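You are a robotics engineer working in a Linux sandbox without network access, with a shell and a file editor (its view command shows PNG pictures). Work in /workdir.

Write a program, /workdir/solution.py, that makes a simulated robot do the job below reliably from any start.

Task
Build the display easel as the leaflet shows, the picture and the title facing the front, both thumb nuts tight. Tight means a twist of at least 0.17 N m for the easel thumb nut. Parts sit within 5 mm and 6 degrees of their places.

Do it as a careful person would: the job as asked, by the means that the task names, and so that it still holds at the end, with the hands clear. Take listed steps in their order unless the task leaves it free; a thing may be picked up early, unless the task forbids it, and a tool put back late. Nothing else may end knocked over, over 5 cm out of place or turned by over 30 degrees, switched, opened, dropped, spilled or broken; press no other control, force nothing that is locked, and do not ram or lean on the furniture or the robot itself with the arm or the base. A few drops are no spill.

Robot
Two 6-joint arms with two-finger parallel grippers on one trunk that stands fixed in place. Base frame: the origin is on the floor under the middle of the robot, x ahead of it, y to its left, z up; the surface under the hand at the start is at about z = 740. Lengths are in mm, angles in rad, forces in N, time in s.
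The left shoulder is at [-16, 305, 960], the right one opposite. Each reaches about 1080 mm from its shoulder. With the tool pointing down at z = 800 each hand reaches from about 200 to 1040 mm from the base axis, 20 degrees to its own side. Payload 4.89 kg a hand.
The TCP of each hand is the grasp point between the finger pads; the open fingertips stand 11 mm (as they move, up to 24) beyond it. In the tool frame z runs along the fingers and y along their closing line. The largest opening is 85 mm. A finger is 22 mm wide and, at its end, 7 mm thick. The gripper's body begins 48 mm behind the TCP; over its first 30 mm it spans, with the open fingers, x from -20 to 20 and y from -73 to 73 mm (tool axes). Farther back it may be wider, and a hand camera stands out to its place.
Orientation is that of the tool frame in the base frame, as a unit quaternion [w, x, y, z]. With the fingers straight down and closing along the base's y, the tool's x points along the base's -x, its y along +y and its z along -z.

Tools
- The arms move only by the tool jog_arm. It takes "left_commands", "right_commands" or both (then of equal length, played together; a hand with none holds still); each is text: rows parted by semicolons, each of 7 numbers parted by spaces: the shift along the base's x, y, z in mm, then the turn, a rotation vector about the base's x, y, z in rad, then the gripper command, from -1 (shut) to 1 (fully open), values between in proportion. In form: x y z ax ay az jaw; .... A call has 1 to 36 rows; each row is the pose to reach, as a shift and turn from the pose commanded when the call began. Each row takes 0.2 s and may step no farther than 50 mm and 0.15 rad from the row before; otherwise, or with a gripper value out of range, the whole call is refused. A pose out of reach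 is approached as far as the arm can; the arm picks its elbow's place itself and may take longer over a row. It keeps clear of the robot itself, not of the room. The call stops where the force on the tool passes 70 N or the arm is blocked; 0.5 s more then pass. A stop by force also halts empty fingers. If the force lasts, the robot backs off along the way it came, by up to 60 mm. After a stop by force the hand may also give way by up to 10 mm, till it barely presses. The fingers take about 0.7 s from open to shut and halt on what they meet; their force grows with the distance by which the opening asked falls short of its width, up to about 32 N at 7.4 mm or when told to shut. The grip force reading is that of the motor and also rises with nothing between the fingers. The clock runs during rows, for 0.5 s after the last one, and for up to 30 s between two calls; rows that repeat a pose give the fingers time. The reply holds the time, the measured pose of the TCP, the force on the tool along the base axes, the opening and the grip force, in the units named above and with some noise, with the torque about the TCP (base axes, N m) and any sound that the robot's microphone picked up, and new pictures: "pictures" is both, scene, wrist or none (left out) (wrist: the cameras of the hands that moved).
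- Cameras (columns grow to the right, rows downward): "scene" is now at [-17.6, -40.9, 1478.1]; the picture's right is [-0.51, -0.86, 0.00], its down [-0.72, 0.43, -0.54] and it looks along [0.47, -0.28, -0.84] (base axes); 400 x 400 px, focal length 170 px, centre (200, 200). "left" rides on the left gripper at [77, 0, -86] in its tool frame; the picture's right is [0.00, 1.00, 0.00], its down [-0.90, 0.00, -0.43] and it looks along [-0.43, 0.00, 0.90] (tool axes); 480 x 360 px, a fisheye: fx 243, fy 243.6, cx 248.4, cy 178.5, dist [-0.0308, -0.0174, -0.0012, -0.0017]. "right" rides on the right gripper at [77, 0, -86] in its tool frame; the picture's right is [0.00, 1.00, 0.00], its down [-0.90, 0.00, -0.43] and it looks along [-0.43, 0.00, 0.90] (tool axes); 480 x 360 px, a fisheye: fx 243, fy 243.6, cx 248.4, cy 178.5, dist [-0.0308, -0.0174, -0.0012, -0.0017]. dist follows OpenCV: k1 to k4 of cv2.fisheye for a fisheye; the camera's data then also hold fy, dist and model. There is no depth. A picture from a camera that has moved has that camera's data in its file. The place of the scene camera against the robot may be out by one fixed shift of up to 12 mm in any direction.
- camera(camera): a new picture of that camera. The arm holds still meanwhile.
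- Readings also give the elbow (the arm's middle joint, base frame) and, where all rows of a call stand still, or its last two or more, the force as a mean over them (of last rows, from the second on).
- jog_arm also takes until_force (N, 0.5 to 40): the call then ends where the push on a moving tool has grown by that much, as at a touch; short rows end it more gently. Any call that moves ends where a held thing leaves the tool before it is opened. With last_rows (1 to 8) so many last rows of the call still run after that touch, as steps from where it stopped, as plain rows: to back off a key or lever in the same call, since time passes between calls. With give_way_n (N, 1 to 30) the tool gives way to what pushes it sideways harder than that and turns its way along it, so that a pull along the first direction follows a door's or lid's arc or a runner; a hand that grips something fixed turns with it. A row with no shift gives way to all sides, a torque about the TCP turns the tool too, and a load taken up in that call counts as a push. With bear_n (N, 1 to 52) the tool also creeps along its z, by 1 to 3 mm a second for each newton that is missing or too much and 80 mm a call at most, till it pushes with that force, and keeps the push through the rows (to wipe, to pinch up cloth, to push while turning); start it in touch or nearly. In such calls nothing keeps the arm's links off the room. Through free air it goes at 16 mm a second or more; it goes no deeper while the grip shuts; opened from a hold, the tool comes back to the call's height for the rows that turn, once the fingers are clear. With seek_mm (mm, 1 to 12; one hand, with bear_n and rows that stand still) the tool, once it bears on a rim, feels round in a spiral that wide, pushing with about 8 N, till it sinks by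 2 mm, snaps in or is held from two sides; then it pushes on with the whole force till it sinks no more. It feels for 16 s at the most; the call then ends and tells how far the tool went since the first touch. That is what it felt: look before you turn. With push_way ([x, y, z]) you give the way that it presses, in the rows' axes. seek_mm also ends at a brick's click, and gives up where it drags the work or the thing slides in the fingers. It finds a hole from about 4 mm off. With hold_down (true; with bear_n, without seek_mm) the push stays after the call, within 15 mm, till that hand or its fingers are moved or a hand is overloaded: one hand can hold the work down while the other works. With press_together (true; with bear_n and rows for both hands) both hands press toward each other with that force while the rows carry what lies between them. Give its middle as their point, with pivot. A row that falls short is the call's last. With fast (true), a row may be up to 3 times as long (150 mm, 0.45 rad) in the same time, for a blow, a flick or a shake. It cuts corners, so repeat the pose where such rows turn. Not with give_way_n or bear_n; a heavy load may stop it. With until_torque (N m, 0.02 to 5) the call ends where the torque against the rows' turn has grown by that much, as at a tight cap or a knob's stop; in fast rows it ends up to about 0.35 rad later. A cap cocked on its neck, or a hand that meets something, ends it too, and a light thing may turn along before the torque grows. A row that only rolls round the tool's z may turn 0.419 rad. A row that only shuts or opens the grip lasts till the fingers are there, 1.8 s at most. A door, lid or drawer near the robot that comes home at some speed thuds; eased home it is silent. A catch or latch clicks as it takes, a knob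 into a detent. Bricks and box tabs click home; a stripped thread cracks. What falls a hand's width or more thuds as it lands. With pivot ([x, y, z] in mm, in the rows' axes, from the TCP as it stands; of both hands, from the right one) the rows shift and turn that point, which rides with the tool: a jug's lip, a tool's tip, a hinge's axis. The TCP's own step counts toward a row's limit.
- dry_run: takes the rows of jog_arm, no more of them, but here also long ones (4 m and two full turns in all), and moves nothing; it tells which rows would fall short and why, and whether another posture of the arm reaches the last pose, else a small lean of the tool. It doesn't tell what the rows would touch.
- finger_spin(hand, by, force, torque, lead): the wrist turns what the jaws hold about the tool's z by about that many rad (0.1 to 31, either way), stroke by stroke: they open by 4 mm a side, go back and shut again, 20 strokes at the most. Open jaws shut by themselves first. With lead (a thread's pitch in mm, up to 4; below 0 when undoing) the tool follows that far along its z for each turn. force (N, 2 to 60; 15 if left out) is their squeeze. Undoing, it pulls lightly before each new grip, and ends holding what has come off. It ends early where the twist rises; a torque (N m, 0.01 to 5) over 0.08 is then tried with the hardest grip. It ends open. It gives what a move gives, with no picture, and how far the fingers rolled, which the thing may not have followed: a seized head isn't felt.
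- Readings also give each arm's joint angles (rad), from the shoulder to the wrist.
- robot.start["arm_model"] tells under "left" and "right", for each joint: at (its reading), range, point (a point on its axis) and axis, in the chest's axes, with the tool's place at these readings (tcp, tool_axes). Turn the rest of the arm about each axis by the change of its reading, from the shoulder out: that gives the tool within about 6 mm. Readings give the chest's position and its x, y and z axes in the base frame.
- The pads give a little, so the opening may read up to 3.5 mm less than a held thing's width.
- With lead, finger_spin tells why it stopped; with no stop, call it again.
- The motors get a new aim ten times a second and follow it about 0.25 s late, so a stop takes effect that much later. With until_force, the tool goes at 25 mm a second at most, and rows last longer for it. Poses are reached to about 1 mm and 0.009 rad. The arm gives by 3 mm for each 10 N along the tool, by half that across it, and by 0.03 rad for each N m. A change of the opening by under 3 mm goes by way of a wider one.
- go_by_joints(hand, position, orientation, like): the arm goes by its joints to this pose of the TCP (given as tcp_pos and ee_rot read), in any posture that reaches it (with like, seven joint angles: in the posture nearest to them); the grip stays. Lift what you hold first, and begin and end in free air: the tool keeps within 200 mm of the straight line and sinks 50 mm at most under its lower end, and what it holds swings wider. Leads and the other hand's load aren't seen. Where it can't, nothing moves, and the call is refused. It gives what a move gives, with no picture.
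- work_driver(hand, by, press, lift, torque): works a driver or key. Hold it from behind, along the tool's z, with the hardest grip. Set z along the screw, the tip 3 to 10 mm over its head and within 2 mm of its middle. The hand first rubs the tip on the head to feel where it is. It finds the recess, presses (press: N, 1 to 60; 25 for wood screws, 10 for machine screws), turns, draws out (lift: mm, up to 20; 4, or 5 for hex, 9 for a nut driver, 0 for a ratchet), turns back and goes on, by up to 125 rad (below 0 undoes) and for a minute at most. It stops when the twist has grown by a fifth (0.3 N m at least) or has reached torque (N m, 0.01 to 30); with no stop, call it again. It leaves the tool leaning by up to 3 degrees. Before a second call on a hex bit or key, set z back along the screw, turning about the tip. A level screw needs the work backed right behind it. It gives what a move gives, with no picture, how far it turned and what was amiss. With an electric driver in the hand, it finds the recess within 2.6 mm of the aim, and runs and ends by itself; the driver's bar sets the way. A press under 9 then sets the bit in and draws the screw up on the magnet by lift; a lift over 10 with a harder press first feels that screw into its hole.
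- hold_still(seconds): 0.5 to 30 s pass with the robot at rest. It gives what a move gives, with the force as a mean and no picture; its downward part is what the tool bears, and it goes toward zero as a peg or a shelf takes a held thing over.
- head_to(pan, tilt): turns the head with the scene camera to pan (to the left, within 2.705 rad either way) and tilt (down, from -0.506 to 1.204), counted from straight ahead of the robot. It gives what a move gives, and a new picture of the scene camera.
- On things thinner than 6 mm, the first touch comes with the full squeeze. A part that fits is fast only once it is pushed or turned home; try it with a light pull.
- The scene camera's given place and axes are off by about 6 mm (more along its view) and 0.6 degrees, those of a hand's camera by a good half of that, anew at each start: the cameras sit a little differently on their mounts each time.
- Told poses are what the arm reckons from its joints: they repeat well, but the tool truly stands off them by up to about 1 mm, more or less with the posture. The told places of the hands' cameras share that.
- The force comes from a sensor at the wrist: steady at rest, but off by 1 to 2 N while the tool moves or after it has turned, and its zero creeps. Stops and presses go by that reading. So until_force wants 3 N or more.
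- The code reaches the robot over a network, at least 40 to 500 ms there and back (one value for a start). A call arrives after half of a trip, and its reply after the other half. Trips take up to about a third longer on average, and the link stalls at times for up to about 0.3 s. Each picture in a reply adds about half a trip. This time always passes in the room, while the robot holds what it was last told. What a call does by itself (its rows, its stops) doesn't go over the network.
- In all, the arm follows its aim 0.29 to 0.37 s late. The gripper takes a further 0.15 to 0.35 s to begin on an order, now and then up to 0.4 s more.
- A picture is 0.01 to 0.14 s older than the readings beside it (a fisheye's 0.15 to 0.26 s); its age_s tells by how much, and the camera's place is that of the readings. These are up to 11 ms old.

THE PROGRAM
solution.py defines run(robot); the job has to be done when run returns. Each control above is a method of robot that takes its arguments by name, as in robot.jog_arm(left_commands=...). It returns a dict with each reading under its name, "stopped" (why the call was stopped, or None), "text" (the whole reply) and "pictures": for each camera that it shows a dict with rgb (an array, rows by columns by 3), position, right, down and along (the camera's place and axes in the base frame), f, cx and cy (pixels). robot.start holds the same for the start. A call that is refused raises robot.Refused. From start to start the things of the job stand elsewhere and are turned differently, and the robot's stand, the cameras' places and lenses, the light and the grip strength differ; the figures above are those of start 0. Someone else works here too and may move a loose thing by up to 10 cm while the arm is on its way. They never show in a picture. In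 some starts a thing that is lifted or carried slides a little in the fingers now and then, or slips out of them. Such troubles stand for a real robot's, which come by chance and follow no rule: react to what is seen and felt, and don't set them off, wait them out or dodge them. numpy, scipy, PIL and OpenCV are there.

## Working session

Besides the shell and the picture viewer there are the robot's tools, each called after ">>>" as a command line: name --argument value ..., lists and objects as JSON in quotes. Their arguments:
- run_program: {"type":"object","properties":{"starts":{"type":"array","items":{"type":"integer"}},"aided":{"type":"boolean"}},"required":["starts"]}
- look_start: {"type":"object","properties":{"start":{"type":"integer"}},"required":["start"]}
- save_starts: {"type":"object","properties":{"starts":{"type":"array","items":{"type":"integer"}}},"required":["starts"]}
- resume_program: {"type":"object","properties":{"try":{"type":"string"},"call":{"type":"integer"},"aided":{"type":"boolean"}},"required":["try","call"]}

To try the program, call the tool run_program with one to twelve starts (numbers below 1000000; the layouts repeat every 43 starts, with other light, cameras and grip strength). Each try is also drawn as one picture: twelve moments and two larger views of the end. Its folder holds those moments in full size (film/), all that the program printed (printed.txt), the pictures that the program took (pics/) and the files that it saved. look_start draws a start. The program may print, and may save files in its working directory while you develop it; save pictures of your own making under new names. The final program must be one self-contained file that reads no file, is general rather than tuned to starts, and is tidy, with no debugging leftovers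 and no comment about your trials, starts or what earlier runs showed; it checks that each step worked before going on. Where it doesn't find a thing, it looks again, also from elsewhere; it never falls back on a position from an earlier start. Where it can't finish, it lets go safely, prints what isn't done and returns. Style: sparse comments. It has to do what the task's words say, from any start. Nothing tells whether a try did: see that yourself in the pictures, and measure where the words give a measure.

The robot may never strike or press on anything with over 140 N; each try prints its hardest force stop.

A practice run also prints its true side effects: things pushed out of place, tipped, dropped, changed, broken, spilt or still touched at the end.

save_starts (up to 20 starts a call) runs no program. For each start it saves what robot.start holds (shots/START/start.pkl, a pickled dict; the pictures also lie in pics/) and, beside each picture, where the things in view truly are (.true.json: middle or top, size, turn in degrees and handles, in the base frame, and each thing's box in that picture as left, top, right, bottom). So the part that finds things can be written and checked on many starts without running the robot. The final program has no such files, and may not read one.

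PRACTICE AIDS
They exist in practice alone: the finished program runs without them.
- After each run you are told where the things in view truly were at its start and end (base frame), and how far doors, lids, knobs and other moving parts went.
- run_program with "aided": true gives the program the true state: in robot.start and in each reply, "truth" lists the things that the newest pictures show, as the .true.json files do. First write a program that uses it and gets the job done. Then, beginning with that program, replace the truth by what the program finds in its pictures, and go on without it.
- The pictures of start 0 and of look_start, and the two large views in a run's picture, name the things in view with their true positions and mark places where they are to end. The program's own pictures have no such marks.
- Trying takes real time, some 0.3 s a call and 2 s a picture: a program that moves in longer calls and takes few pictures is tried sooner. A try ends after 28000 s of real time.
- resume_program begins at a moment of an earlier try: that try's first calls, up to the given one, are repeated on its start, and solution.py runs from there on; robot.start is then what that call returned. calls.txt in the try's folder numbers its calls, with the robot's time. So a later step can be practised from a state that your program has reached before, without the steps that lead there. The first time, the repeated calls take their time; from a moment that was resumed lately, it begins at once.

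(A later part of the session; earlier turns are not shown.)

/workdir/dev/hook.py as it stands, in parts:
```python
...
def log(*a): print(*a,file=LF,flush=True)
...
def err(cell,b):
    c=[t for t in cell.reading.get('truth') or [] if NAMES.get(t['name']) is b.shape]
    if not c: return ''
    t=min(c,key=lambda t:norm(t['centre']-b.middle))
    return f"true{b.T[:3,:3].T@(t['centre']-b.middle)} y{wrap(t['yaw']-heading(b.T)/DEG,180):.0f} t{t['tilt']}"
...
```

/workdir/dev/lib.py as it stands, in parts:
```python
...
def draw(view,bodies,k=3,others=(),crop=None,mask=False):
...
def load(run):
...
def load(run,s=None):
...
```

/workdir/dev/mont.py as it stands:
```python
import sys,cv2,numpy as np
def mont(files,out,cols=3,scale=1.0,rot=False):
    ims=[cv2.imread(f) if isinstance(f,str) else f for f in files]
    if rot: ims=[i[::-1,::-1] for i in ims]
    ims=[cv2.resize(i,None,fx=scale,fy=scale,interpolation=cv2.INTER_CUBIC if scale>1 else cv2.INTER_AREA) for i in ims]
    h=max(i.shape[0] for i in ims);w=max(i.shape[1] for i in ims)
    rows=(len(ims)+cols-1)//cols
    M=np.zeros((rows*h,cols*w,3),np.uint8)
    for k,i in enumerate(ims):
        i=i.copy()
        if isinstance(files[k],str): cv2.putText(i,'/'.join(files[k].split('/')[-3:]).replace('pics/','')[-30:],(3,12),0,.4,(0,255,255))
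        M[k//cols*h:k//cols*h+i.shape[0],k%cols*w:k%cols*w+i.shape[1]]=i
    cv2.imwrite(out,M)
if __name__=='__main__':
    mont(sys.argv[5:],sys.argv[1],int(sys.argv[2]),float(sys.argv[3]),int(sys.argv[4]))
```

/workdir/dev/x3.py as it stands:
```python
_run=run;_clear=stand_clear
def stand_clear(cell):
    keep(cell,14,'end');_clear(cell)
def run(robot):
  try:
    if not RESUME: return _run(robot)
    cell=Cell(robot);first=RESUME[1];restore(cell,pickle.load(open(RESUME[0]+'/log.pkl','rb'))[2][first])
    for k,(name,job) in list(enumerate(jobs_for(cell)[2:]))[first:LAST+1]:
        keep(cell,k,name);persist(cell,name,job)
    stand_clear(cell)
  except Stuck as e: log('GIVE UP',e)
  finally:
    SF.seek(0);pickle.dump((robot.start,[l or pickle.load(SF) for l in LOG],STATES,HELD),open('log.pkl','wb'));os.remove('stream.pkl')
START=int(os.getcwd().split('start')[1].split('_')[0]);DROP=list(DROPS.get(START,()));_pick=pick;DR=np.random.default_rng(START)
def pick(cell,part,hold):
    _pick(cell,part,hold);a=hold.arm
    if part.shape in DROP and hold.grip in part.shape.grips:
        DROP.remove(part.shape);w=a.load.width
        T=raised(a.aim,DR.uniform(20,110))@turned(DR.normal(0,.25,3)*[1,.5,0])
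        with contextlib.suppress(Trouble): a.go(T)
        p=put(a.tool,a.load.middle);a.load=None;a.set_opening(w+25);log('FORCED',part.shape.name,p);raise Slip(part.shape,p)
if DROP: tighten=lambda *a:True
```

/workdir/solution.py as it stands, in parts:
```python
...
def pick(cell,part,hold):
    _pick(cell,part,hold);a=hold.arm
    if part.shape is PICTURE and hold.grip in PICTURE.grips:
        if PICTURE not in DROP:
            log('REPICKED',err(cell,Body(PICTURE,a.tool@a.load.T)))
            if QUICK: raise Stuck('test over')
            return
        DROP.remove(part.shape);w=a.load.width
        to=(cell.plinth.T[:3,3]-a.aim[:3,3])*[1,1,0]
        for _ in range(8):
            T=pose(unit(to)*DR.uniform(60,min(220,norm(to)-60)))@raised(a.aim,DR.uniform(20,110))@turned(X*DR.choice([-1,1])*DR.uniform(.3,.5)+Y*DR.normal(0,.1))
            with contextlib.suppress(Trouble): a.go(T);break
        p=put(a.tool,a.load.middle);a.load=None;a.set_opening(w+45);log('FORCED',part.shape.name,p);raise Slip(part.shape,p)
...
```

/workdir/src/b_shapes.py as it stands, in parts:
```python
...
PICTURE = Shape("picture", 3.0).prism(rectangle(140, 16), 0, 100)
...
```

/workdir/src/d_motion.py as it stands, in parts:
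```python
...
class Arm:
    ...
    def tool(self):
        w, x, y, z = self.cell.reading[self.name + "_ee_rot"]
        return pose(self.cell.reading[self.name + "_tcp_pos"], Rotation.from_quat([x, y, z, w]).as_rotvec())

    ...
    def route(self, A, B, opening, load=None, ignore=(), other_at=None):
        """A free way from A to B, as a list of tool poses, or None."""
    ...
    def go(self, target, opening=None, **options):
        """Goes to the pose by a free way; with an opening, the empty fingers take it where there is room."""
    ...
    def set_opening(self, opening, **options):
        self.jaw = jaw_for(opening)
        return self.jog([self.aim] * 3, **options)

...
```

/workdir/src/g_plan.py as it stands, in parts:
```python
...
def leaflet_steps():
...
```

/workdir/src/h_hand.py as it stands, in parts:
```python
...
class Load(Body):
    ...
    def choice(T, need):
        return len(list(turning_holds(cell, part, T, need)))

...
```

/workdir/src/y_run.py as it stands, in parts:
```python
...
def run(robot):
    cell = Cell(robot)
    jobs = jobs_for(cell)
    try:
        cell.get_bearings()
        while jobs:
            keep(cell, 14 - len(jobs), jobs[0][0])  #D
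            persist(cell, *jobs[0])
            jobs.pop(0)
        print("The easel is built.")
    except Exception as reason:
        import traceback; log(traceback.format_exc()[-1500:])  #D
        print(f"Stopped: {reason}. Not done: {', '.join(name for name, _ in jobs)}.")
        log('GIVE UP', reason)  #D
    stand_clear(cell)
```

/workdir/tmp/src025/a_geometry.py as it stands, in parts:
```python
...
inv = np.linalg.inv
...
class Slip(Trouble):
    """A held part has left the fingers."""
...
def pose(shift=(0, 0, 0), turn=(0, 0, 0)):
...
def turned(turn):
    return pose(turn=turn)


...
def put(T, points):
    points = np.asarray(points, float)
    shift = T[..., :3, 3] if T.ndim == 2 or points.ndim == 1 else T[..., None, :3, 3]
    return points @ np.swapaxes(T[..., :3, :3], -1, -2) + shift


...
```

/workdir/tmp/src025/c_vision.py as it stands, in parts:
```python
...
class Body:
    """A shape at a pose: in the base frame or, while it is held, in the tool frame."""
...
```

```bash
cd /workdir; cat > dev/x5.py <<'E'
def pick(cell,part,hold):
    _pick(cell,part,hold);a=hold.arm
    if part.shape is PICTURE and hold.grip in PICTURE.grips:
        if PICTURE not in DROP:
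            log('REPICKED',err(cell,Body(PICTURE,a.tool@a.load.T)))
            return
        DROP.remove(part.shape);w=a.load.width
        goal=cell.plinth.T@leaflet_steps()[5].seat@pose((0,-50,34))@inv(a.load.T)
        way=a.route(a.tool,goal,a.opening,a.load)
        for _ in range(8):
            T=way[int(len(way)*DR.uniform(0.1,1))]@turned(X*DR.choice([-1,1])*DR.uniform(.1,.3)+Y*DR.normal(0,.1))
            with contextlib.suppress(Trouble): a.go(T);break
        global CAP;CAP=cell.reading['time_s']+750
        p=put(a.tool,a.load.middle);a.load=None;a.set_opening(w+45);log('FORCED',part.shape.name,p,put(inv(cell.plinth.T),p));raise Slip(part.shape,p)
_jobs=jobs_for
def jobs_for(cell): return _jobs(cell)[:8]
E
sed -i 's/keep(cell, 14 - len(jobs), jobs\[0\]\[0\])/keep(cell, len(STATES) - 2, jobs[0][0])/' src/y_run.py
cat > tmp/cfg.py <<'E'
import os
RESUME=None;LAST=13;CAP=1200
DROPS={s:(PICTURE,) for s in range(200)}
E
dev/build.sh dev/hook.py tmp/cfg.py dev/x3.py dev/x5.py; du -sh runs; df -h . | tail -1
```

```text
2356 solution.py
5.6G	runs
/dev/vda        252G  7.1G   75G   9% /
```

>>> run_program --starts '[0,2,7,11,12,16,17,24,27,32]' --aided true

```text
start 0: the program crashed; ended at 1280 s after 288 calls; force stops 0; side effects: none; picture: runs/027_start0/film.png
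truly, at the start (base frame, mm): weighted easel plinth middle [481.0, -324.0, 755.0], turned -92.0 degrees; easel post middle [442.0, -163.0, 748.0], turned -82.0 degrees; tusk peg middle [368.0, -244.0, 745.0], turned 67.0 degrees; thick washer middle [258.0, -72.0, 743.0], turned -149.0 degrees; easel post middle [430.0, -92.0, 748.0], turned -85.0 degrees; tusk peg middle [330.0, -523.0, 745.0], turned -8.0 degrees; thick washer middle [285.0, -238.0, 743.0], turned 87.0 degrees; wide picture ledge middle [229.0, -372.0, 748.0], turned 90.0 degrees; display picture middle [456.0, 6.0, 796.0], turned 16.0 degrees; clamp bar middle [434.0, -590.0, 748.0], turned -3.0 degrees; head rail middle [420.0, -653.0, 746.0], turned -7.0 degrees; sloped title block middle [321.0, -352.0, 750.0], turned -121.0 degrees; easel thumb nut middle [400.0, -503.0, 747.0], turned 127.0 degrees; easel thumb nut middle [380.0, -413.0, 747.0], turned -113.0 degrees; grooved picture block middle [456.0, 6.0, 749.0], turned 16.0 degrees; easel leaflet middle [685.0, -285.0, 873.0], turned -87.0 degrees
truly, at the end (base frame, mm): weighted easel plinth middle [506.0, -324.0, 755.0], turned -72.0 degrees; easel post middle [489.0, -237.0, 864.0], turned -73.0 degrees; tusk peg middle [487.0, -238.0, 797.0], turned -73.0 degrees; thick washer middle [258.0, -72.0, 743.0], turned -149.0 degrees; easel post middle [542.0, -405.0, 864.0], turned -73.0 degrees; tusk peg middle [539.0, -406.0, 797.0], turned -72.0 degrees; thick washer middle [285.0, -162.0, 743.0], turned 86.0 degrees; wide picture ledge middle [515.0, -321.0, 810.0], turned 107.0 degrees; display picture middle [233.0, -349.0, 748.0], turned -94.0 degrees; clamp bar middle [434.0, -590.0, 748.0], turned -3.0 degrees; head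 rail middle [420.0, -653.0, 746.0], turned -7.0 degrees; sloped title block middle [396.0, -353.0, 750.0], turned -121.0 degrees; easel thumb nut middle [400.0, -503.0, 747.0], turned 127.0 degrees; easel thumb nut middle [380.0, -413.0, 747.0], turned -113.0 degrees; grooved picture block middle [456.0, 6.0, 749.0], turned 16.0 degrees; easel leaflet middle [685.0, -285.0, 873.0], turned -87.0 degrees
left peg: the peg slipped out of the fingers
picture: the picture slipped out of the fingers
picture: there is no way to take hold of the picture
picture: there is no way to take hold of the picture
picture: there is no way to take hold of the picture
picture: there is no way to take hold of the picture
picture: there is no way to take hold of the picture
picture: there is no way to take hold of the picture
picture: there is no way to take hold of the picture
time cap

start 2: the program ran to its end; ended at 994 s after 270 calls; force stops 0; side effects: none; picture: runs/027_start2/film.png
truly, at the start (base frame, mm): weighted easel plinth middle [654.0, -350.0, 755.0], turned -80.0 degrees; easel post middle [582.0, -183.0, 748.0], turned -91.0 degrees; tusk peg middle [492.0, -409.0, 745.0], turned 127.0 degrees; thick washer middle [539.0, -68.0, 743.0], turned -37.0 degrees; easel post middle [590.0, -138.0, 748.0], turned -91.0 degrees; tusk peg middle [464.0, -340.0, 745.0], turned 28.0 degrees; thick washer middle [509.0, -684.0, 743.0], turned -64.0 degrees; wide picture ledge middle [561.0, -541.0, 748.0], turned 2.0 degrees; display picture middle [692.0, -65.0, 796.0], turned 27.0 degrees; clamp bar middle [600.0, -608.0, 748.0], turned -3.0 degrees; head rail middle [735.0, -669.0, 746.0], turned 1.0 degrees; sloped title block middle [542.0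, -317.0, 750.0], turned -79.0 degrees; easel thumb nut middle [542.0, -481.0, 747.0], turned 63.0 degrees; easel thumb nut middle [434.0, -454.0, 747.0], turned 72.0 degrees; grooved picture block middle [692.0, -65.0, 749.0], turned 27.0 degrees
truly, at the end (base frame, mm): weighted easel plinth middle [651.0, -353.0, 755.0], turned -82.0 degrees; easel post middle [673.0, -438.0, 864.0], turned 98.0 degrees; tusk peg middle [670.0, -439.0, 797.0], turned -82.0 degrees; thick washer middle [536.0, -69.0, 743.0], turned -37.0 degrees; easel post middle [649.0, -264.0, 864.0], turned -82.0 degrees; tusk peg middle [646.0, -264.0, 797.0], turned -82.0 degrees; thick washer middle [509.0, -684.0, 743.0], turned -64.0 degrees; wide picture ledge middle [662.0, -352.0, 810.0], turned -82.0 degrees; display picture middle [662.0, -351.0, 862.0], turned -82.0 degrees; clamp bar middle [600.0, -608.0, 748.0], turned -3.0 degrees; head rail middle [735.0, -669.0, 746.0], turned 1.0 degrees; sloped title block middle [542.0, -317.0, 750.0], turned -79.0 degrees; easel thumb nut middle [542.0, -481.0, 747.0], turned 63.0 degrees; easel thumb nut middle [434.0, -454.0, 747.0], turned 72.0 degrees
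right post: the post slipped out of the fingers
left post: the fingers missed the post
ledge: the plinth is not where it was
picture: the picture slipped out of the fingers
picture: the hand met something on its way down
The easel is built.

start 7: the program crashed; ended at 1202 s after 248 calls; force stops 0; side effects: none; picture: runs/027_start7/film.png
truly, at the start (base frame, mm): weighted easel plinth middle [688.0, 145.0, 755.0], turned -42.0 degrees; easel post middle [527.0, 223.0, 748.0], turned -36.0 degrees; tusk peg middle [387.0, 128.0, 745.0], turned 9.0 degrees; thick washer middle [628.0, 69.0, 743.0], turned 109.0 degrees; easel post middle [508.0, 296.0, 748.0], turned -52.0 degrees; tusk peg middle [462.0, 26.0, 745.0], turned -126.0 degrees; thick washer middle [606.0, -76.0, 743.0], turned 4.0 degrees; wide picture ledge middle [744.0, -35.0, 748.0], turned 46.0 degrees; display picture middle [393.0, 307.0, 796.0], turned 28.0 degrees; clamp bar middle [823.0, -52.0, 748.0], turned 48.0 degrees; head rail middle [881.0, -124.0, 746.0], turned 48.0 degrees; sloped title block middle [545.0, 51.0, 750.0], turned -55.0 degrees; easel thumb nut middle [582.0, -5.0, 747.0], turned 102.0 degrees; easel thumb nut middle [656.0, -38.0, 747.0], turned 152.0 degrees; grooved picture block middle [393.0, 307.0, 749.0], turned 28.0 degrees; easel leaflet middle [848.0, 259.0, 873.0], turned -42.0 degrees
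truly, at the end (base frame, mm): weighted easel plinth middle [712.0, 164.0, 755.0], turned -39.0 degrees; easel post middle [787.0, 117.0, 864.0], turned -39.0 degrees; tusk peg middle [785.0, 114.0, 797.0], turned -39.0 degrees; thick washer middle [628.0, 69.0, 743.0], turned 109.0 degrees; easel post middle [649.0, 227.0, 864.0], turned -39.0 degrees; tusk peg middle [647.0, 224.0, 797.0], turned -39.0 degrees; thick washer middle [518.0, -23.0, 743.0], turned -56.0 degrees; wide picture ledge middle [719.0, -24.0, 756.0], turned 31.0 degrees; display picture middle [393.0, 307.0, 796.0], turned 28.0 degrees; clamp bar middle [823.0, -52.0, 748.0], turned 48.0 degrees; head rail middle [881.0, -124.0, 746.0], turned 48.0 degrees; sloped title block middle [540.0, 56.0, 750.0], turned -53.0 degrees; easel thumb nut middle [579.0, 67.0, 747.0], turned 102.0 degrees; easel thumb nut middle [656.0, -39.0, 749.0], turned 157.0 degrees; grooved picture block middle [393.0, 307.0, 749.0], turned 28.0 degrees; easel leaflet middle [848.0, 259.0, 873.0], turned -42.0 degrees
right post: the plinth is not where it was
right post: the plinth is not as it was
ledge: the ledge has slid too far in the fingers
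ledge: the ledge slipped out of the fingers
ledge: there is no way to take hold of the ledge
ledge: the thumb nut is not as it was
ledge: there is no way to take hold of the ledge
ledge: there is no way to take hold of the ledge
ledge: there is no way to take hold of the ledge
ledge: there is no way to take hold of the ledge
ledge: there is no way to take hold of the ledge
ledge: there is no way to take hold of the ledge
time cap

start 11: the program ran to its end; ended at 685 s after 194 calls; force stops 0; side effects: none; picture: runs/027_start11/film.png
truly, at the start (base frame, mm): weighted easel plinth middle [579.0, -310.0, 755.0], turned -77.0 degrees; easel post middle [542.0, -144.0, 748.0], turned -84.0 degrees; tusk peg middle [376.0, -234.0, 745.0], turned -16.0 degrees; thick washer middle [339.0, -368.0, 743.0], turned -49.0 degrees; easel post middle [539.0, -95.0, 748.0], turned -90.0 degrees; tusk peg middle [363.0, -30.0, 745.0], turned -67.0 degrees; thick washer middle [453.0, -373.0, 743.0], turned 69.0 degrees; wide picture ledge middle [505.0, -488.0, 748.0], turned 2.0 degrees; display picture middle [489.0, -22.0, 796.0], turned 20.0 degrees; clamp bar middle [593.0, -554.0, 748.0], turned 3.0 degrees; head rail middle [622.0, -634.0, 746.0], turned -9.0 degrees; sloped title block middle [467.0, -300.0, 750.0], turned -89.0 degrees; easel thumb nut middle [409.0, -348.0, 747.0], turned 93.0 degrees; easel thumb nut middle [399.0, -416.0, 747.0], turned 68.0 degrees; grooved picture block middle [489.0, -22.0, 749.0], turned 20.0 degrees; easel leaflet middle [790.0, -305.0, 873.0], turned -89.0 degrees
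truly, at the end (base frame, mm): weighted easel plinth middle [579.0, -310.0, 755.0], turned -77.0 degrees; easel post middle [609.0, -394.0, 864.0], turned -77.0 degrees; tusk peg middle [567.0, -224.0, 797.0], turned -77.0 degrees; thick washer middle [339.0, -368.0, 743.0], turned -49.0 degrees; easel post middle [570.0, -222.0, 864.0], turned -77.0 degrees; thick washer middle [453.0, -373.0, 743.0], turned 69.0 degrees; wide picture ledge middle [589.0, -308.0, 810.0], turned -77.0 degrees; display picture middle [588.0, -307.0, 862.0], turned -78.0 degrees; clamp bar middle [593.0, -554.0, 748.0], turned 3.0 degrees; head rail middle [622.0, -634.0, 746.0], turned -9.0 degrees; sloped title block middle [467.0, -300.0, 750.0], turned -89.0 degrees; easel thumb nut middle [409.0, -348.0, 747.0], turned 93.0 degrees; easel thumb nut middle [399.0, -416.0, 747.0], turned 68.0 degrees
picture: the picture slipped out of the fingers
The easel is built.

start 12: the program ran to its end; ended at 763 s after 231 calls; force stops 0; side effects: none; picture: runs/027_start12/film.png
truly, at the start (base frame, mm): weighted easel plinth middle [552.0, -373.0, 755.0], turned -81.0 degrees; easel post middle [504.0, -194.0, 748.0], turned -84.0 degrees; tusk peg middle [393.0, -266.0, 745.0], turned -28.0 degrees; thick washer middle [318.0, -566.0, 743.0], turned -28.0 degrees; easel post middle [492.0, -139.0, 748.0], turned -95.0 degrees; tusk peg middle [311.0, -341.0, 745.0], turned -12.0 degrees; thick washer middle [305.0, -397.0, 743.0], turned -157.0 degrees; wide picture ledge middle [497.0, -538.0, 748.0], turned -2.0 degrees; display picture middle [488.0, -51.0, 796.0], turned -27.0 degrees; clamp bar middle [549.0, -633.0, 748.0], turned 7.0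 degrees; head rail middle [425.0, -710.0, 746.0], turned 8.0 degrees; sloped title block middle [411.0, -341.0, 750.0], turned -118.0 degrees; easel thumb nut middle [340.0, -448.0, 747.0], turned -81.0 degrees; easel thumb nut middle [387.0, -432.0, 747.0], turned 96.0 degrees; grooved picture block middle [488.0, -51.0, 749.0], turned -27.0 degrees; easel leaflet middle [747.0, -330.0, 873.0], turned -91.0 degrees
truly, at the end (base frame, mm): weighted easel plinth middle [552.0, -373.0, 755.0], turned -81.0 degrees; easel post middle [576.0, -458.0, 864.0], turned -81.0 degrees; tusk peg middle [545.0, -285.0, 797.0], turned -81.0 degrees; thick washer middle [318.0, -566.0, 743.0], turned -28.0 degrees; easel post middle [548.0, -284.0, 864.0], turned -81.0 degrees; thick washer middle [305.0, -397.0, 743.0], turned -157.0 degrees; wide picture ledge middle [561.0, -371.0, 810.0], turned 99.0 degrees; display picture middle [562.0, -370.0, 862.0], turned -81.0 degrees; clamp bar middle [549.0, -633.0, 748.0], turned 7.0 degrees; head rail middle [425.0, -710.0, 746.0], turned 8.0 degrees; sloped title block middle [411.0, -341.0, 750.0], turned -118.0 degrees; easel thumb nut middle [340.0, -448.0, 747.0], turned -81.0 degrees; easel thumb nut middle [387.0, -432.0, 747.0], turned 96.0 degrees
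picture: the picture slipped out of the fingers
picture: the picture is not as it was
The easel is built.

start 16: the program ran to its end; ended at 790 s after 213 calls; force stops 0; side effects: none; picture: runs/027_start16/film.png
truly, at the start (base frame, mm): weighted easel plinth middle [439.0, -293.0, 755.0], turned -90.0 degrees; easel post middle [439.0, -95.0, 748.0], turned -90.0 degrees; tusk peg middle [329.0, -313.0, 745.0], turned 138.0 degrees; thick washer middle [240.0, -236.0, 743.0], turned 36.0 degrees; easel post middle [422.0, -39.0, 748.0], turned -92.0 degrees; tusk peg middle [241.0, -324.0, 745.0], turned 124.0 degrees; thick washer middle [342.0, -532.0, 743.0], turned -53.0 degrees; wide picture ledge middle [440.0, -450.0, 748.0], turned 0.0 degrees; display picture middle [427.0, 37.0, 796.0], turned -18.0 degrees; clamp bar middle [542.0, -519.0, 748.0], turned 8.0 degrees; head rail middle [484.0, -597.0, 746.0], turned -3.0 degrees; sloped title block middle [349.0, -231.0, 750.0], turned -102.0 degrees; easel thumb nut middle [300.0, -373.0, 747.0], turned 61.0 degrees; easel thumb nut middle [347.0, -380.0, 747.0], turned 92.0 degrees; easel leaflet middle [680.0, -235.0, 873.0], turned -92.0 degrees; grooved picture block middle [427.0, 37.0, 749.0], turned -18.0 degrees
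truly, at the end (base frame, mm): weighted easel plinth middle [515.0, -218.0, 755.0], turned -90.0 degrees; easel post middle [524.0, -130.0, 864.0], turned -90.0 degrees; tusk peg middle [522.0, -306.0, 797.0], turned -90.0 degrees; thick washer middle [240.0, -236.0, 743.0], turned 36.0 degrees; easel post middle [525.0, -306.0, 864.0], turned -90.0 degrees; tusk peg middle [521.0, -130.0, 797.0], turned -90.0 degrees; thick washer middle [342.0, -532.0, 743.0], turned -53.0 degrees; wide picture ledge middle [525.0, -217.0, 810.0], turned 90.0 degrees; display picture middle [525.0, -217.0, 862.0], turned -90.0 degrees; clamp bar middle [542.0, -519.0, 748.0], turned 8.0 degrees; head rail middle [484.0, -597.0, 746.0], turned -3.0 degrees; sloped title block middle [395.0, -270.0, 750.0], turned -106.0 degrees; easel thumb nut middle [300.0, -373.0, 747.0], turned 61.0 degrees; easel thumb nut middle [347.0, -380.0, 747.0], turned 92.0 degrees
picture: the picture slipped out of the fingers
The easel is built.

start 17: the program crashed; ended at 1101 s after 212 calls; force stops 0; side effects: none; picture: runs/027_start17/film.png
truly, at the start (base frame, mm): weighted easel plinth middle [565.0, -291.0, 755.0], turned -84.0 degrees; easel post middle [476.0, -136.0, 748.0], turned -91.0 degrees; tusk peg middle [365.0, -200.0, 745.0], turned -19.0 degrees; thick washer middle [662.0, -260.0, 743.0], turned -72.0 degrees; easel post middle [539.0, -95.0, 748.0], turned -90.0 degrees; tusk peg middle [529.0, 16.0, 745.0], turned 163.0 degrees; thick washer middle [442.0, -334.0, 743.0], turned -171.0 degrees; wide picture ledge middle [504.0, -495.0, 748.0], turned 9.0 degrees; display picture middle [649.0, -36.0, 796.0], turned 13.0 degrees; clamp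 bar middle [521.0, -580.0, 748.0], turned -1.0 degrees; head rail middle [575.0, -659.0, 746.0], turned 3.0 degrees; sloped title block middle [458.0, -272.0, 750.0], turned -85.0 degrees; easel thumb nut middle [400.0, -392.0, 747.0], turned 86.0 degrees; easel thumb nut middle [448.0, -403.0, 747.0], turned -121.0 degrees; grooved picture block middle [649.0, -36.0, 749.0], turned 13.0 degrees; easel leaflet middle [799.0, -306.0, 873.0], turned -91.0 degrees
truly, at the end (base frame, mm): weighted easel plinth middle [565.0, -291.0, 755.0], turned -84.0 degrees; easel post middle [585.0, -377.0, 865.0], turned -84.0 degrees; tusk peg middle [563.0, -203.0, 797.0], turned -84.0 degrees; thick washer middle [660.0, -135.0, 743.0], turned -69.0 degrees; easel post middle [566.0, -202.0, 864.0], turned -84.0 degrees; tusk peg middle [581.0, -378.0, 797.0], turned -83.0 degrees; thick washer middle [442.0, -334.0, 743.0], turned -171.0 degrees; wide picture ledge middle [575.0, -289.0, 810.0], turned -84.0 degrees; display picture middle [516.0, -437.0, 789.0], turned -175.0 degrees; clamp bar middle [521.0, -580.0, 748.0], turned -1.0 degrees; head rail middle [575.0, -659.0, 746.0], turned 3.0 degrees; sloped title block middle [457.0, -269.0, 750.0], turned -88.0 degrees; easel thumb nut middle [400.0, -392.0, 747.0], turned 86.0 degrees; easel thumb nut middle [440.0, -406.0, 747.0], turned -124.0 degrees; easel leaflet middle [799.0, -306.0, 873.0], turned -91.0 degrees; grooved picture block middle [649.0, -36.0, 749.0], turned 13.0 degrees
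picture: the picture slipped out of the fingers
picture: the picture is not to be seen
picture: the picture is not to be seen
picture: the picture is not to be seen
picture: the picture is not to be seen
picture: the picture is not to be seen
picture: the picture is not to be seen
time cap

start 24: the program ran to its end; ended at 561 s after 181 calls; force stops 0; side effects: none; picture: runs/027_start24/film.png
truly, at the start (base frame, mm): weighted easel plinth middle [619.0, -400.0, 755.0], turned -75.0 degrees; easel post middle [597.0, -240.0, 748.0], turned -91.0 degrees; tusk peg middle [481.0, -343.0, 745.0], turned -84.0 degrees; thick washer middle [396.0, -206.0, 743.0], turned 156.0 degrees; easel post middle [590.0, -192.0, 748.0], turned -84.0 degrees; tusk peg middle [391.0, -359.0, 745.0], turned 173.0 degrees; thick washer middle [400.0, -526.0, 743.0], turned -128.0 degrees; wide picture ledge middle [481.0, -608.0, 748.0], turned 2.0 degrees; display picture middle [505.0, -114.0, 796.0], turned 24.0 degrees; clamp bar middle [574.0, -670.0, 748.0], turned -3.0 degrees; head rail middle [572.0, -740.0, 746.0], turned -7.0 degrees; sloped title block middle [470.0, -413.0, 750.0], turned -58.0 degrees; easel thumb nut middle [403.0, -437.0, 747.0], turned 60.0 degrees; easel thumb nut middle [465.0, -535.0, 747.0], turned 95.0 degrees; grooved picture block middle [505.0, -114.0, 749.0], turned 24.0 degrees
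truly, at the end (base frame, mm): weighted easel plinth middle [619.0, -400.0, 755.0], turned -75.0 degrees; easel post middle [651.0, -483.0, 864.0], turned -75.0 degrees; tusk peg middle [649.0, -484.0, 797.0], turned -75.0 degrees; thick washer middle [391.0, -205.0, 743.0], turned 148.0 degrees; easel post middle [606.0, -312.0, 864.0], turned -75.0 degrees; tusk peg middle [603.0, -314.0, 797.0], turned -75.0 degrees; thick washer middle [400.0, -526.0, 743.0], turned -128.0 degrees; wide picture ledge middle [629.0, -397.0, 810.0], turned -75.0 degrees; display picture middle [629.0, -397.0, 862.0], turned -75.0 degrees; clamp bar middle [574.0, -670.0, 748.0], turned -3.0 degrees; head rail middle [572.0, -740.0, 746.0], turned -7.0 degrees; sloped title block middle [470.0, -413.0, 750.0], turned -58.0 degrees; easel thumb nut middle [403.0, -437.0, 747.0], turned 60.0 degrees; easel thumb nut middle [465.0, -535.0, 747.0], turned 95.0 degrees
right post: the post is not as it was
left post: the fingers missed the post
left post: the fingers missed the post
left post: the fingers missed the post
picture: the picture slipped out of the fingers
The easel is built.

start 27: the program ran to its end; ended at 705 s after 176 calls; force stops 0; side effects: none; picture: runs/027_start27/film.png
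truly, at the start (base frame, mm): weighted easel plinth middle [677.0, 163.0, 755.0], turned -53.0 degrees; easel post middle [519.0, 243.0, 748.0], turned -45.0 degrees; tusk peg middle [419.0, 128.0, 745.0], turned -154.0 degrees; thick washer middle [548.0, 138.0, 743.0], turned -66.0 degrees; easel post middle [485.0, 285.0, 748.0], turned -41.0 degrees; tusk peg middle [513.0, 16.0, 745.0], turned 150.0 degrees; thick washer middle [529.0, -38.0, 743.0], turned 122.0 degrees; wide picture ledge middle [749.0, -20.0, 748.0], turned -134.0 degrees; display picture middle [377.0, 284.0, 796.0], turned 61.0 degrees; clamp bar middle [895.0, 30.0, 748.0], turned 44.0 degrees; head rail middle [896.0, -59.0, 746.0], turned 55.0 degrees; sloped title block middle [588.0, 83.0, 750.0], turned -64.0 degrees; easel thumb nut middle [595.0, -87.0, 747.0], turned -32.0 degrees; easel thumb nut middle [598.0, -19.0, 747.0], turned 85.0 degrees; easel leaflet middle [806.0, 312.0, 873.0], turned -48.0 degrees; grooved picture block middle [377.0, 284.0, 749.0], turned 61.0 degrees
truly, at the end (base frame, mm): weighted easel plinth middle [677.0, 163.0, 755.0], turned -53.0 degrees; easel post middle [632.0, 239.0, 864.0], turned -53.0 degrees; tusk peg middle [630.0, 237.0, 797.0], turned -53.0 degrees; thick washer middle [548.0, 138.0, 743.0], turned -66.0 degrees; easel post middle [739.0, 99.0, 864.0], turned -53.0 degrees; tusk peg middle [736.0, 97.0, 797.0], turned -53.0 degrees; thick washer middle [529.0, -38.0, 743.0], turned 122.0 degrees; wide picture ledge middle [686.0, 169.0, 810.0], turned -53.0 degrees; display picture middle [685.0, 169.0, 862.0], turned -53.0 degrees; clamp bar middle [895.0, 30.0, 748.0], turned 44.0 degrees; head rail middle [896.0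, -59.0, 746.0], turned 55.0 degrees; sloped title block middle [588.0, 81.0, 750.0], turned -64.0 degrees; easel thumb nut middle [595.0, -87.0, 747.0], turned -32.0 degrees; easel thumb nut middle [598.0, -19.0, 747.0], turned 85.0 degrees
picture: the picture slipped out of the fingers
The easel is built.

start 32: the program ran to its end; ended at 739 s after 211 calls; force stops 0; side effects: none; picture: runs/027_start32/film.png
truly, at the start (base frame, mm): weighted easel plinth middle [644.0, -252.0, 755.0], turned 90.0 degrees; easel post middle [538.0, -88.0, 748.0], turned -90.0 degrees; tusk peg middle [530.0, -155.0, 745.0], turned 40.0 degrees; thick washer middle [536.0, -392.0, 743.0], turned -7.0 degrees; easel post middle [600.0, -30.0, 748.0], turned -89.0 degrees; tusk peg middle [397.0, -478.0, 745.0], turned 5.0 degrees; thick washer middle [401.0, -23.0, 743.0], turned 170.0 degrees; wide picture ledge middle [560.0, -460.0, 748.0], turned 178.0 degrees; display picture middle [539.0, 48.0, 796.0], turned -9.0 degrees; clamp bar middle [702.0, -532.0, 748.0], turned 179.0 degrees; head rail middle [603.0, -594.0, 746.0], turned 7.0 degrees; sloped title block middle [495.0, -237.0, 750.0], turned -82.0 degrees; easel thumb nut middle [468.0, -356.0, 747.0], turned 114.0 degrees; easel thumb nut middle [449.0, -250.0, 747.0], turned 68.0 degrees; grooved picture block middle [539.0, 48.0, 749.0], turned -9.0 degrees; easel leaflet middle [846.0, -249.0, 873.0], turned -92.0 degrees
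truly, at the end (base frame, mm): weighted easel plinth middle [645.0, -252.0, 755.0], turned -110.0 degrees; easel post middle [624.0, -338.0, 864.0], turned -110.0 degrees; thick washer middle [536.0, -392.0, 743.0], turned -7.0 degrees; easel post middle [684.0, -172.0, 864.0], turned -110.0 degrees; thick washer middle [401.0, -23.0, 743.0], turned 170.0 degrees; wide picture ledge middle [654.0, -256.0, 810.0], turned -110.0 degrees; display picture middle [655.0, -257.0, 862.0], turned -110.0 degrees; clamp bar middle [702.0, -532.0, 748.0], turned 179.0 degrees; head rail middle [603.0, -594.0, 746.0], turned 7.0 degrees; sloped title block middle [495.0, -237.0, 750.0], turned -82.0 degrees; easel thumb nut middle [468.0, -356.0, 747.0], turned 114.0 degrees; easel thumb nut middle [449.0, -250.0, 747.0], turned 68.0 degrees
picture: the picture slipped out of the fingers
The easel is built.
```

```bash
cd /workdir; for s in 0 2 7 11 12 16 17 24 27 32; do echo == $s; grep -E 'TROUBLE|SLID|SLIP|FORCED|fallen|turn_over|stand_up|missed |rearr|REPICK' runs/027_start$s/log.txt | cut -c1-130 | awk '/^fallen/{if(f){next};f=1;print;next}{f=0;print}' | head -14; done
```

```text
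== 0
rearrange plinth left carry [25.  -0.2 -0.4] [ 0. -0. 20.]
rearrange peg right carry [-0.  -0.   0.1] [ 0. -0. 80.]
rearrange peg right carry [-0.   0.   0.1] [-0. -0. 80.]
TROUBLE the peg slipped out of the fingers #102
fallen peg [ 358.  -254.9  745.1] [ 0. -0.  1.] 0.52 true[ 0.5 -0.7 -0.1] y0 t0
rearrange ledge right carry [150.9  98.6  -0.2] [-0. -0.  0.]
FORCED picture [ 327.4 -320.   900.2] [ -55.9 -168.7  160.9]
TROUBLE the picture slipped out of the fingers #168
fallen picture [ 232.1 -348.9  748.5] [ 0.  1. -0.] 0.64 true[-0.  -0.5  0.9] y0 t90
rearrange title block right carry [75.  -0.7 -0.5] [-0. -0.  0.]
rearrange washer right carry [ 0.7 75.  -0.1] [-0.  0. -0.]
fallen picture [ 233.3 -343.2  753.3] [ 0.  1. -0.] 0.57 true[-6.1 -5.   0.3] y1 t90
TROUBLE there is no way to take hold of the picture #209
fallen picture [ 232.  -348.7  748.6] [ 0.  1. -0.] 0.63 true[-0.2 -0.6  1. ] y0 t90
== 2
TROUBLE the post slipped out of the fingers #15
fallen post [ 580.4 -162.9  747.9] [-1.  0. -0.] 0.79 true[-0.1 -0.2 -2.4] y74 t90
rearrange post right slide [ -0.  -25.    1.2] [ 0. -0.  0.]
 missed 0.18181818180165288 11.0
TROUBLE the fingers missed the post #56
TROUBLE the plinth is not where it was #109
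FORCED picture [546.4 -48.8 867.2] [-314.2  -63.   128.5]
TROUBLE the picture slipped out of the fingers #130
fallen picture [569.7 -57.4 757.8] [0.1 1.  0.1] 0.70 true[ 0.5  0.2 -0.2] y0 t84
stand_up [569.7 -57.2 756.9] [0.1 1.  0.1] [-0.  0.  1.] true[0.4 1.1 0. ] y0 t84
fallen picture [ 588.6 -115.3  756.9] [ 0.1  1.  -0. ] 0.67 true[ 0.7  1.  -0. ] y0 t90
rearrange picture right slide [-49.1 -49.4  -8.4] [-4.2  6.8  0. ]
stand_up [ 543.1 -155.2  747.6] [-0.  1.  0.] [-0.  0.  1.] true[15.3  0.4  0.5] y0 t90
TROUBLE the hand met something on its way down #184
== 7
TROUBLE the plinth is not where it was #14
TROUBLE the plinth is not as it was #28
 inhand #79 SLID [-0. -0.  1.] 0.1 s48 q 0.52 0.66 0.71 true[-0.  -0.2 -0.6] y-0 t1
 inhand #96 SLID [0.1 0.  1.7] -2.5 s259 q 0.57 0.60 0.85 true[-0.5 -0.   0.4] y-0 t3
TROUBLE the ledge has slid too far in the fingers #96
TROUBLE the ledge slipped out of the fingers #109
fallen ledge [718.8 -25.  756.2] [-0.   0.4  0.9] 0.89 true[ 0.7  0.6 -0.5] y-0 t25
rearrange washer right carry [-88.4  53.    0.1] [ -0.  -0. -60.]
rearrange thumb nut right slide [-53.   17.6  -0.1] [ 0.  0. -0.]
fallen ledge [719.6 -24.9 748. ] [-0.  0.  1.] 0.48 true[-0.1  1.1  8. ] y0 t25
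TROUBLE there is no way to take hold of the ledge #149
fallen ledge [718.8 -25.  756.3] [0.  0.4 0.9] 0.90 true[ 0.7  0.6 -0.5] y-0 t25
rearrange thumb nut right slide [-0.  70.7 -0. ] [-0.  0. -0.]
TROUBLE the thumb nut is not as it was #162
== 11
FORCED picture [425.7 -32.1 862.4] [-305.1  -88.6  123.1]
TROUBLE the picture slipped out of the fingers #90
fallen picture [ 439.6 -104.1  757.5] [-0.   1.  -0.2] 0.77 true[ 0.6  0.3 -1.1] y-0 t102
rearrange picture right slide [ -0.3 -23.4  -9.5] [-11.7  -2.1   0. ]
stand_up [ 440.9 -118.4  747.8] [-0.  1. -0.] [-0.  0. -1.] true[ 0.2  0.2 -0.4] y0 t90
fallen picture [ 412.8 -137.6  789.8] [ 0. -0. -1.] 0.56 true[ 0.6 -0.3 -0.2] y-0 t180
turn_over picture right [-0.  0. -1.] [-1. -0. -0.] [ 0. -0. 21.]
turn_over picture left [-1. -0. -0.] [-0. -0.  1.] [  0.   0. -20.]
REPICKED true[-0.6 -0.1 -0.1] y0 t0
== 12
rearrange post right carry [ -0. -25.   1.] [ 0. -0. -0.]
rearrange peg right carry [ 0. -0.  0.] [-0.  0. 20.]
rearrange peg right carry [-0.   0.   0.1] [-0. -0. 20.]
FORCED picture [ 441.3 -133.9  849.6] [-252.   -69.1  111. ]
TROUBLE the picture slipped out of the fingers #125
fallen picture [ 384.8 -136.6  747.5] [0. 1. 0.] 0.72 true[ 1.2  0.5 -0.3] y1 t90
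rearrange picture right slide [-0.1 -0.1  0.9] [  0.4  -0.8 -20. ]
fallen picture [ 380.9 -141.1  747.4] [-0.  1.  0.] 0.72 true[ 0.8  0.6 -0.8] y0 t90
TROUBLE the picture is not as it was #154
stand_up [ 380.9 -140.8  746.9] [-0.  1.  0.] [-0.  0. -1.] true[ 1.   1.1 -0.5] y1 t90
fallen picture [ 387.1 -111.5  789.8] [-0.  0.  1.] 0.82 true[-1.  -0.2  0.2] y1 t180
turn_over picture left [-0.  0. -1.] [ 1. -0. -0.] [-0. -0. 21.]
turn_over picture left [ 1.  0. -0.] [ 0. -0.  1.] [ -0.   0. -20.]
REPICKED true[-1.1 -0.1 -0.1] y-0 t0
== 16
rearrange post right carry [174.8 150.2  -0.6] [-0.  0. -0.]
rearrange plinth left carry [74.9 75.1  0.7] [-0. -0.  0.]
rearrange post right carry [  0.  -25.   -0.6] [ 0.  0. -0.]
FORCED picture [ 417.6 -164.5  889.7] [-53.9 -97.5 149.4]
TROUBLE the picture slipped out of the fingers #148
fallen picture [ 358.2 -143.7  748. ] [-0.  1.  0.] 0.74 true[ 0.6  0.  -0.6] y0 t90
rearrange picture right slide [-0.1 50.   0.1] [-0. -0. 20.]
stand_up [358.2 -95.2 747.9] [-0.  1. -0.] [0. 0. 1.] true[ 0.4  0.1 -0.7] y0 t90
fallen picture [ 351.3 -102.1  789.8] [0. 0. 1.] 0.66 true[-0.4  0.5  0.2] y-0 t0
REPICKED true[-0.9  0.  -0.3] y-0 t0
== 17
rearrange washer right carry [ -0.8 125.    0.2] [-0. -0.  0.]
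rearrange peg left carry [ 0. -0. -0.] [ 0.  0. 20.]
FORCED picture [ 466.9 -300.6  898.8] [ -0.3 -97.9 159.4]
TROUBLE the picture slipped out of the fingers #119
TROUBLE the picture is not to be seen #140
TROUBLE the picture is not to be seen #149
TROUBLE the picture is not to be seen #169
fallen picture [ 516.6 -437.1  787. ] [-0.6 -0.8 -0. ] 0.49 true[-0.7 -2.  -0.2] y-0 t90
TROUBLE the picture is not to be seen #180
TROUBLE the picture is not to be seen #189
TROUBLE the picture is not to be seen #209
== 24
TROUBLE the post is not as it was #9
rearrange post right slide [ 25. -25.   0.] [ -0.   0. -20.]
 missed 0.0 11.0
TROUBLE the fingers missed the post #38
 missed 0.0 11.0
TROUBLE the fingers missed the post #47
 missed 0.0 11.0
TROUBLE the fingers missed the post #54
FORCED picture [ 487.6 -225.1  855.4] [-203.5  -82.3  115.9]
TROUBLE the picture slipped out of the fingers #139
fallen picture [ 475.6 -227.2  789.7] [-0. -0.  1.] 0.59 true[-0.8  1.   0.3] y0 t0
REPICKED true[-1.6  0.2  0.8] y0 t0
== 27
rearrange peg right carry [0. 0. 0.] [ -0.   0. -40.]
rearrange ledge right carry [-17.7  17.7  -0.1] [ -0.   0. -20.]
FORCED picture [605.5 180.2 895.7] [-57.7 -46.5 155.7]
TROUBLE the picture slipped out of the fingers #115
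fallen picture [549.5  98.2 762.8] [ 0.1  1.  -0.1] 0.64 true[-0.8  0.2 -0.6] y0 t98
stand_up [549.5  98.4 762.8] [ 0.1  1.  -0.1] [-0. -0.  1.] true[-0.7  0.2 -0.3] y0 t98
fallen picture [511.2  87.2 789.9] [0. 0. 1.] 0.63 true[-0.8  0.2  0.1] y-0 t0
REPICKED true[-0.5  0.2  0.6] y0 t0
== 32
rearrange plinth left carry [-0. -0.  0.] [  0.   0. 160.]
rearrange peg right carry [ 0.  -0.   0.1] [ -0.   0. 100.]
FORCED picture [559.4 -15.8 845.5] [-191.2 -161.4  105.7]
TROUBLE the picture slipped out of the fingers #127
fallen picture [513.7 -53.6 748.6] [-0.  1.  0.] 0.75 true[ 1.4 -0.6 -0.1] y-0 t90
stand_up [514.3 -53.5 748. ] [-0.  1.  0.] [-0. -0. -1.] true[0.8 0.  0.2] y-0 t90
fallen picture [494.2 -47.7 790.5] [ 0.  0. -1.] 0.71 true[ 0.8 -0.3  0.5] y0 t180
turn_over picture left [ 0.  0. -1.] [-1.  0. -0.] [-0.  -0.  20.3]
turn_over picture left [-1.  0. -0.] [-0.  0.  1.] [  0.  -0. -20.]
REPICKED true[-0.9  0.5  0.3] y0 t0
```

```bash
cd /workdir; sed -n 1,40p runs/027_start24/log.txt | cut -c1-170; echo; grep -n -B22 -A6 'not where it was' runs/027_start2/log.txt | cut -c1-170; cd dev; cat > a_.py <<'E'
from lib import *
L,V,S,H=load(27,24)
ks=[k for k in V if not isinstance(k,str) and 8<k<62];print(ks)
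mont([draw(V[k],[],1) for k in ks if k>22][:8],'/workdir/tmp/a.png',4,1)
E
python3 a_.py
```

```text
cwd /workdir/runs/027_start24
stock (15, 'MISS', [], 'FALSE', [])
stock (15, 'MISS', [], 'FALSE', [])
== -2 plinth call 6 t 19.4
confirm #7 plinth [ 0.2  0.4 -0.2] 0.95 331 q 0.78/160 0.56/87 true[-1.3 -0.4  0.8] y0 t0
== -1 small parts call 7 t 38.9
== 0 right post call 7 t 38.9
confirm #9 post [ 0.2 -2.2 -0. ] 0.13 156 q 0.08/-41 0.08/-55 true[45.3 -1.   0.8] y-7 t90
TROUBLE the post is not as it was #9
confirm #10 post [-0.3 -0.2  0.1] 0.97 177 q 0.91/123 0.78/79 true[-1.  -0.8 -0.5] y-0 t90
 shut #13 r [ 586.9 -240.8  767.1] w 15.9 F [0.0, -0.1, 0.2] M [-0.01, -0.02, -0.01]
 plinth [0.2 0.6 0. ] 0.03 0.96 133 true[-1.6 -1.   0.8] y0 t0
 plinth [0.3 0.6 0.1] 0.04 0.92 287 true[-1.7 -1.   0.7] y0 t0
 dab [0. 0.] miss [-0.1 -0.3] stop 0.6 0.6 [-0.4 -0.6  0.6] True true[-1.  -0.4 -0. ] y0 t0
 plinth [0.2 1.  0.3] 0.17 0.81 385 true[-1.6 -1.4  0.6] y-0 t0
 seen #23 [-0.   0.  -0.1] [-0.4  0.  -0.1] max -0.0 0.88 341 true[-1.1 -2.  -1.2] y-0 t0
== 1 left post call 23 t 88.7
rearrange post right slide [ 25. -25.   0.] [ -0.   0. -20.]
confirm #25 post [ 4.5  1.6 -0. ] 0.59 109 q 0.56/33 0.56/16 true[ 0.1 -0.1 48.3] y0 t90
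 touch #27 r [ 476.2 -171.2  775.8] w 69.9 F [0.2, 0.0, 0.0] M [0.07, 0.01, 0.03] stopped in row 9 (right hand): touch
 slid #28 r [ 497.6 -191.7  775.6] w 70.5 F [-0.9, 2.2, 5.1] M [0.06, -0.09, -0.12]
confirm #31 post [ 9.1 -0.9  0. ] 0.68 152 q 0.66/61 0.57/32 true[-0.2  0.  38.2] y0 t90
 shut #36 r [ 516.7 -197.3  767.8] w 15.9 F [-0.5, -0.1, 0.7] M [0.02, -0.08, 0.0]
 missed 0.0 11.0
TROUBLE the fingers missed the post #38
confirm #39 post [ 6.  -1.6  0. ] 0.73 154 q 0.69/56 0.62/47 true[-0.5  0.1 32. ] y0 t90
 shut #45 r [ 522.2 -198.8  767.4] w 15.9 F [0.4, 0.2, 0.4] M [-0.03, 0.03, 0.04]
 missed 0.0 11.0
TROUBLE the fingers missed the post #47
confirm #48 post [-0.1 -0.3  0. ] 0.73 158 q 0.71/57 0.67/53 true[-0.7  0.1 32. ] y0 t90
 shut #52 r [ 522.1 -199.   767.3] w 15.9 F [-0.1, 0.1, 1.3] M [-0.04, -0.16, 0.01]
 missed 0.0 11.0
TROUBLE the fingers missed the post #54
stock (15, 'MISS', [], 'FALSE', [])
site 0.82 573 true[-1.6 -0.6  0.6] y0 t0
confirm #63 post [-0.3  0.3  0.1] 1.00 158 q 0.95/116 0.79/68 true[-1.   0.1 -1.1] y0 t90
 shut #67 r [ 554.5 -206.4  767.1] w 15.9 F [0.4, -0.1, 0.5] M [0.01, 0.0, 0.01]
 plinth [-0.3  0.3  0. ] 0.08 0.88 175 true[-1.3 -1.   0.5] y0 t0
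 plinth [-0.2  0.2  0. ] 0.09 0.88 373 true[-1.3 -0.8  0.5] y0 t0
 dab [0. 0.] miss [ 0.3 -0.3] stop 21.4 21.6 [ 0.3 -0.5 21.6] True true[-0.5 -0.2 20.8] y0 t0

44- shut #76 r [ 512.5 -393.4  767.4] w 20.1 F [0.1, -0.2, 0.2] M [0.03, 0.02, 0.0]
45- plinth [ 1.6 -3.3  0. ] -1.95 0.68 290 true[ 0.7 -0.1  1.2] y0 t0
46- guide [ 0.2 -0. ] 0.75 68 true[-0.3  0.1 -0.6] y0 t0
47- plinth [ 1.5 -3.5  0.1] -1.97 0.66 581 true[0.8 0.2 1.1] y0 t0
48- guide [ 0.2 -0. ] 0.77 131 true[-0.2  0.4 -0.6] y0 t0
49- dab [0. 0.] miss [-0.1  0.4] stop 0.0 -0.0 [-0.1 -0.  -0.3] False true[-0.5  1.4  0.6] y0 t1
50- plinth [ 1.6 -3.5  0.1] -2.06 0.76 490 true[0.7 0.1 1.1] y0 t0
51- seen #85 [ 0.1 -0.4 -2. ] [ 1.2  0.2 -0.1] max 0.5 0.67 76 true[ 0.3 -0.6 -0.4] y0 t3
52-== 3 left peg call 85 t 287.1
53-confirm #86 peg [ 0.6 -0.  -0. ] 0.80 73 q 0.77/34 true[ 0.6 -0.5  0.4] y-0 t0
54- shut #90 r [ 476.4 -362.6  767.9] w 20.1 F [0.3, 0.3, 0.1] M [-0.02, 0.01, 0.01]
55- plinth [ 1.9 -3.5  0. ] -2.16 0.63 290 true[0.3 0.2 1.2] y0 t0
56- guide [-0. -0.] 0.92 67 true[-0.1  0.  -0.6] y1 t0
57- plinth [ 2.1 -3.5  0. ] -2.18 0.64 592 true[0.2 0.2 1.2] y0 t0
58- guide [-0. -0.] 0.95 130 true[-0.3  0.  -0.6] y1 t0
59- dab [0. 0.] miss [-0.3 -0.1] stop -0.7 -0.7 [-0.7  0.7  0.4] False true[-0.5  1.1  0.7] y0 t0
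60- plinth [ 1.8 -3.8 -0.1] -2.06 0.86 502 true[0.4 0.5 1.3] y0 t0
61- seen #100 [-0.2 -0.1 -1.8] [1.4 0.2 0. ] max 0.2 0.82 76 true[-0.6 -0.5 -0.2] y0 t3
62-== 4 ledge call 100 t 329.9
63-confirm #101 ledge [-0.1  0.2  0.3] 0.98 326 q 0.89/193 true[1.1 0.1 0.7] y-0 t0
64- shut #107 r [ 582.6 -539.7  763.3] w 44.0 F [0.0, 0.4, 2.1] M [-0.04, 0.28, -0.04]
65- plinth [ 1.9 -5.7  0. ] -0.06 0.49 45 true[0.3 2.3 1.2] y-2 t0
66:TROUBLE the plinth is not where it was #109
67-site 0.54 512 true[ 0.7 -0.1  1.3] y0 t0
68- plinth [-0.1 -0.7 -0. ] -0.02 1.00 45 true[0.8 0.6 1.3] y0 t0
69- plinth [-0.1 -0.7 -0. ] -0.02 1.00 45 true[0.8 0.6 1.3] y0 t0
70- dab [0. 0.] miss [-0.1 -0.2] stop -0.1 -0.1 [-0.   0.6 -0.1] True true[0.2 0.8 0.6] y0 t0
71- plinth [-0.5 -0.6  0. ] -0.06 0.69 276 true[1.2 0.5 1.3] y0 t0
72- seen #123 [ 0.6  0.2 -0.3] [-0.3 -0.1  0. ] max 0.1 0.89 577 true[1.5 0.5 0.6] y0 t0
[9, 10, 13, 14, 16, 17, 20, 22, 23, 25, 31, 36, 39, 45, 48, 52, 55, 56, 57, 58, 59, 60, 61]
```

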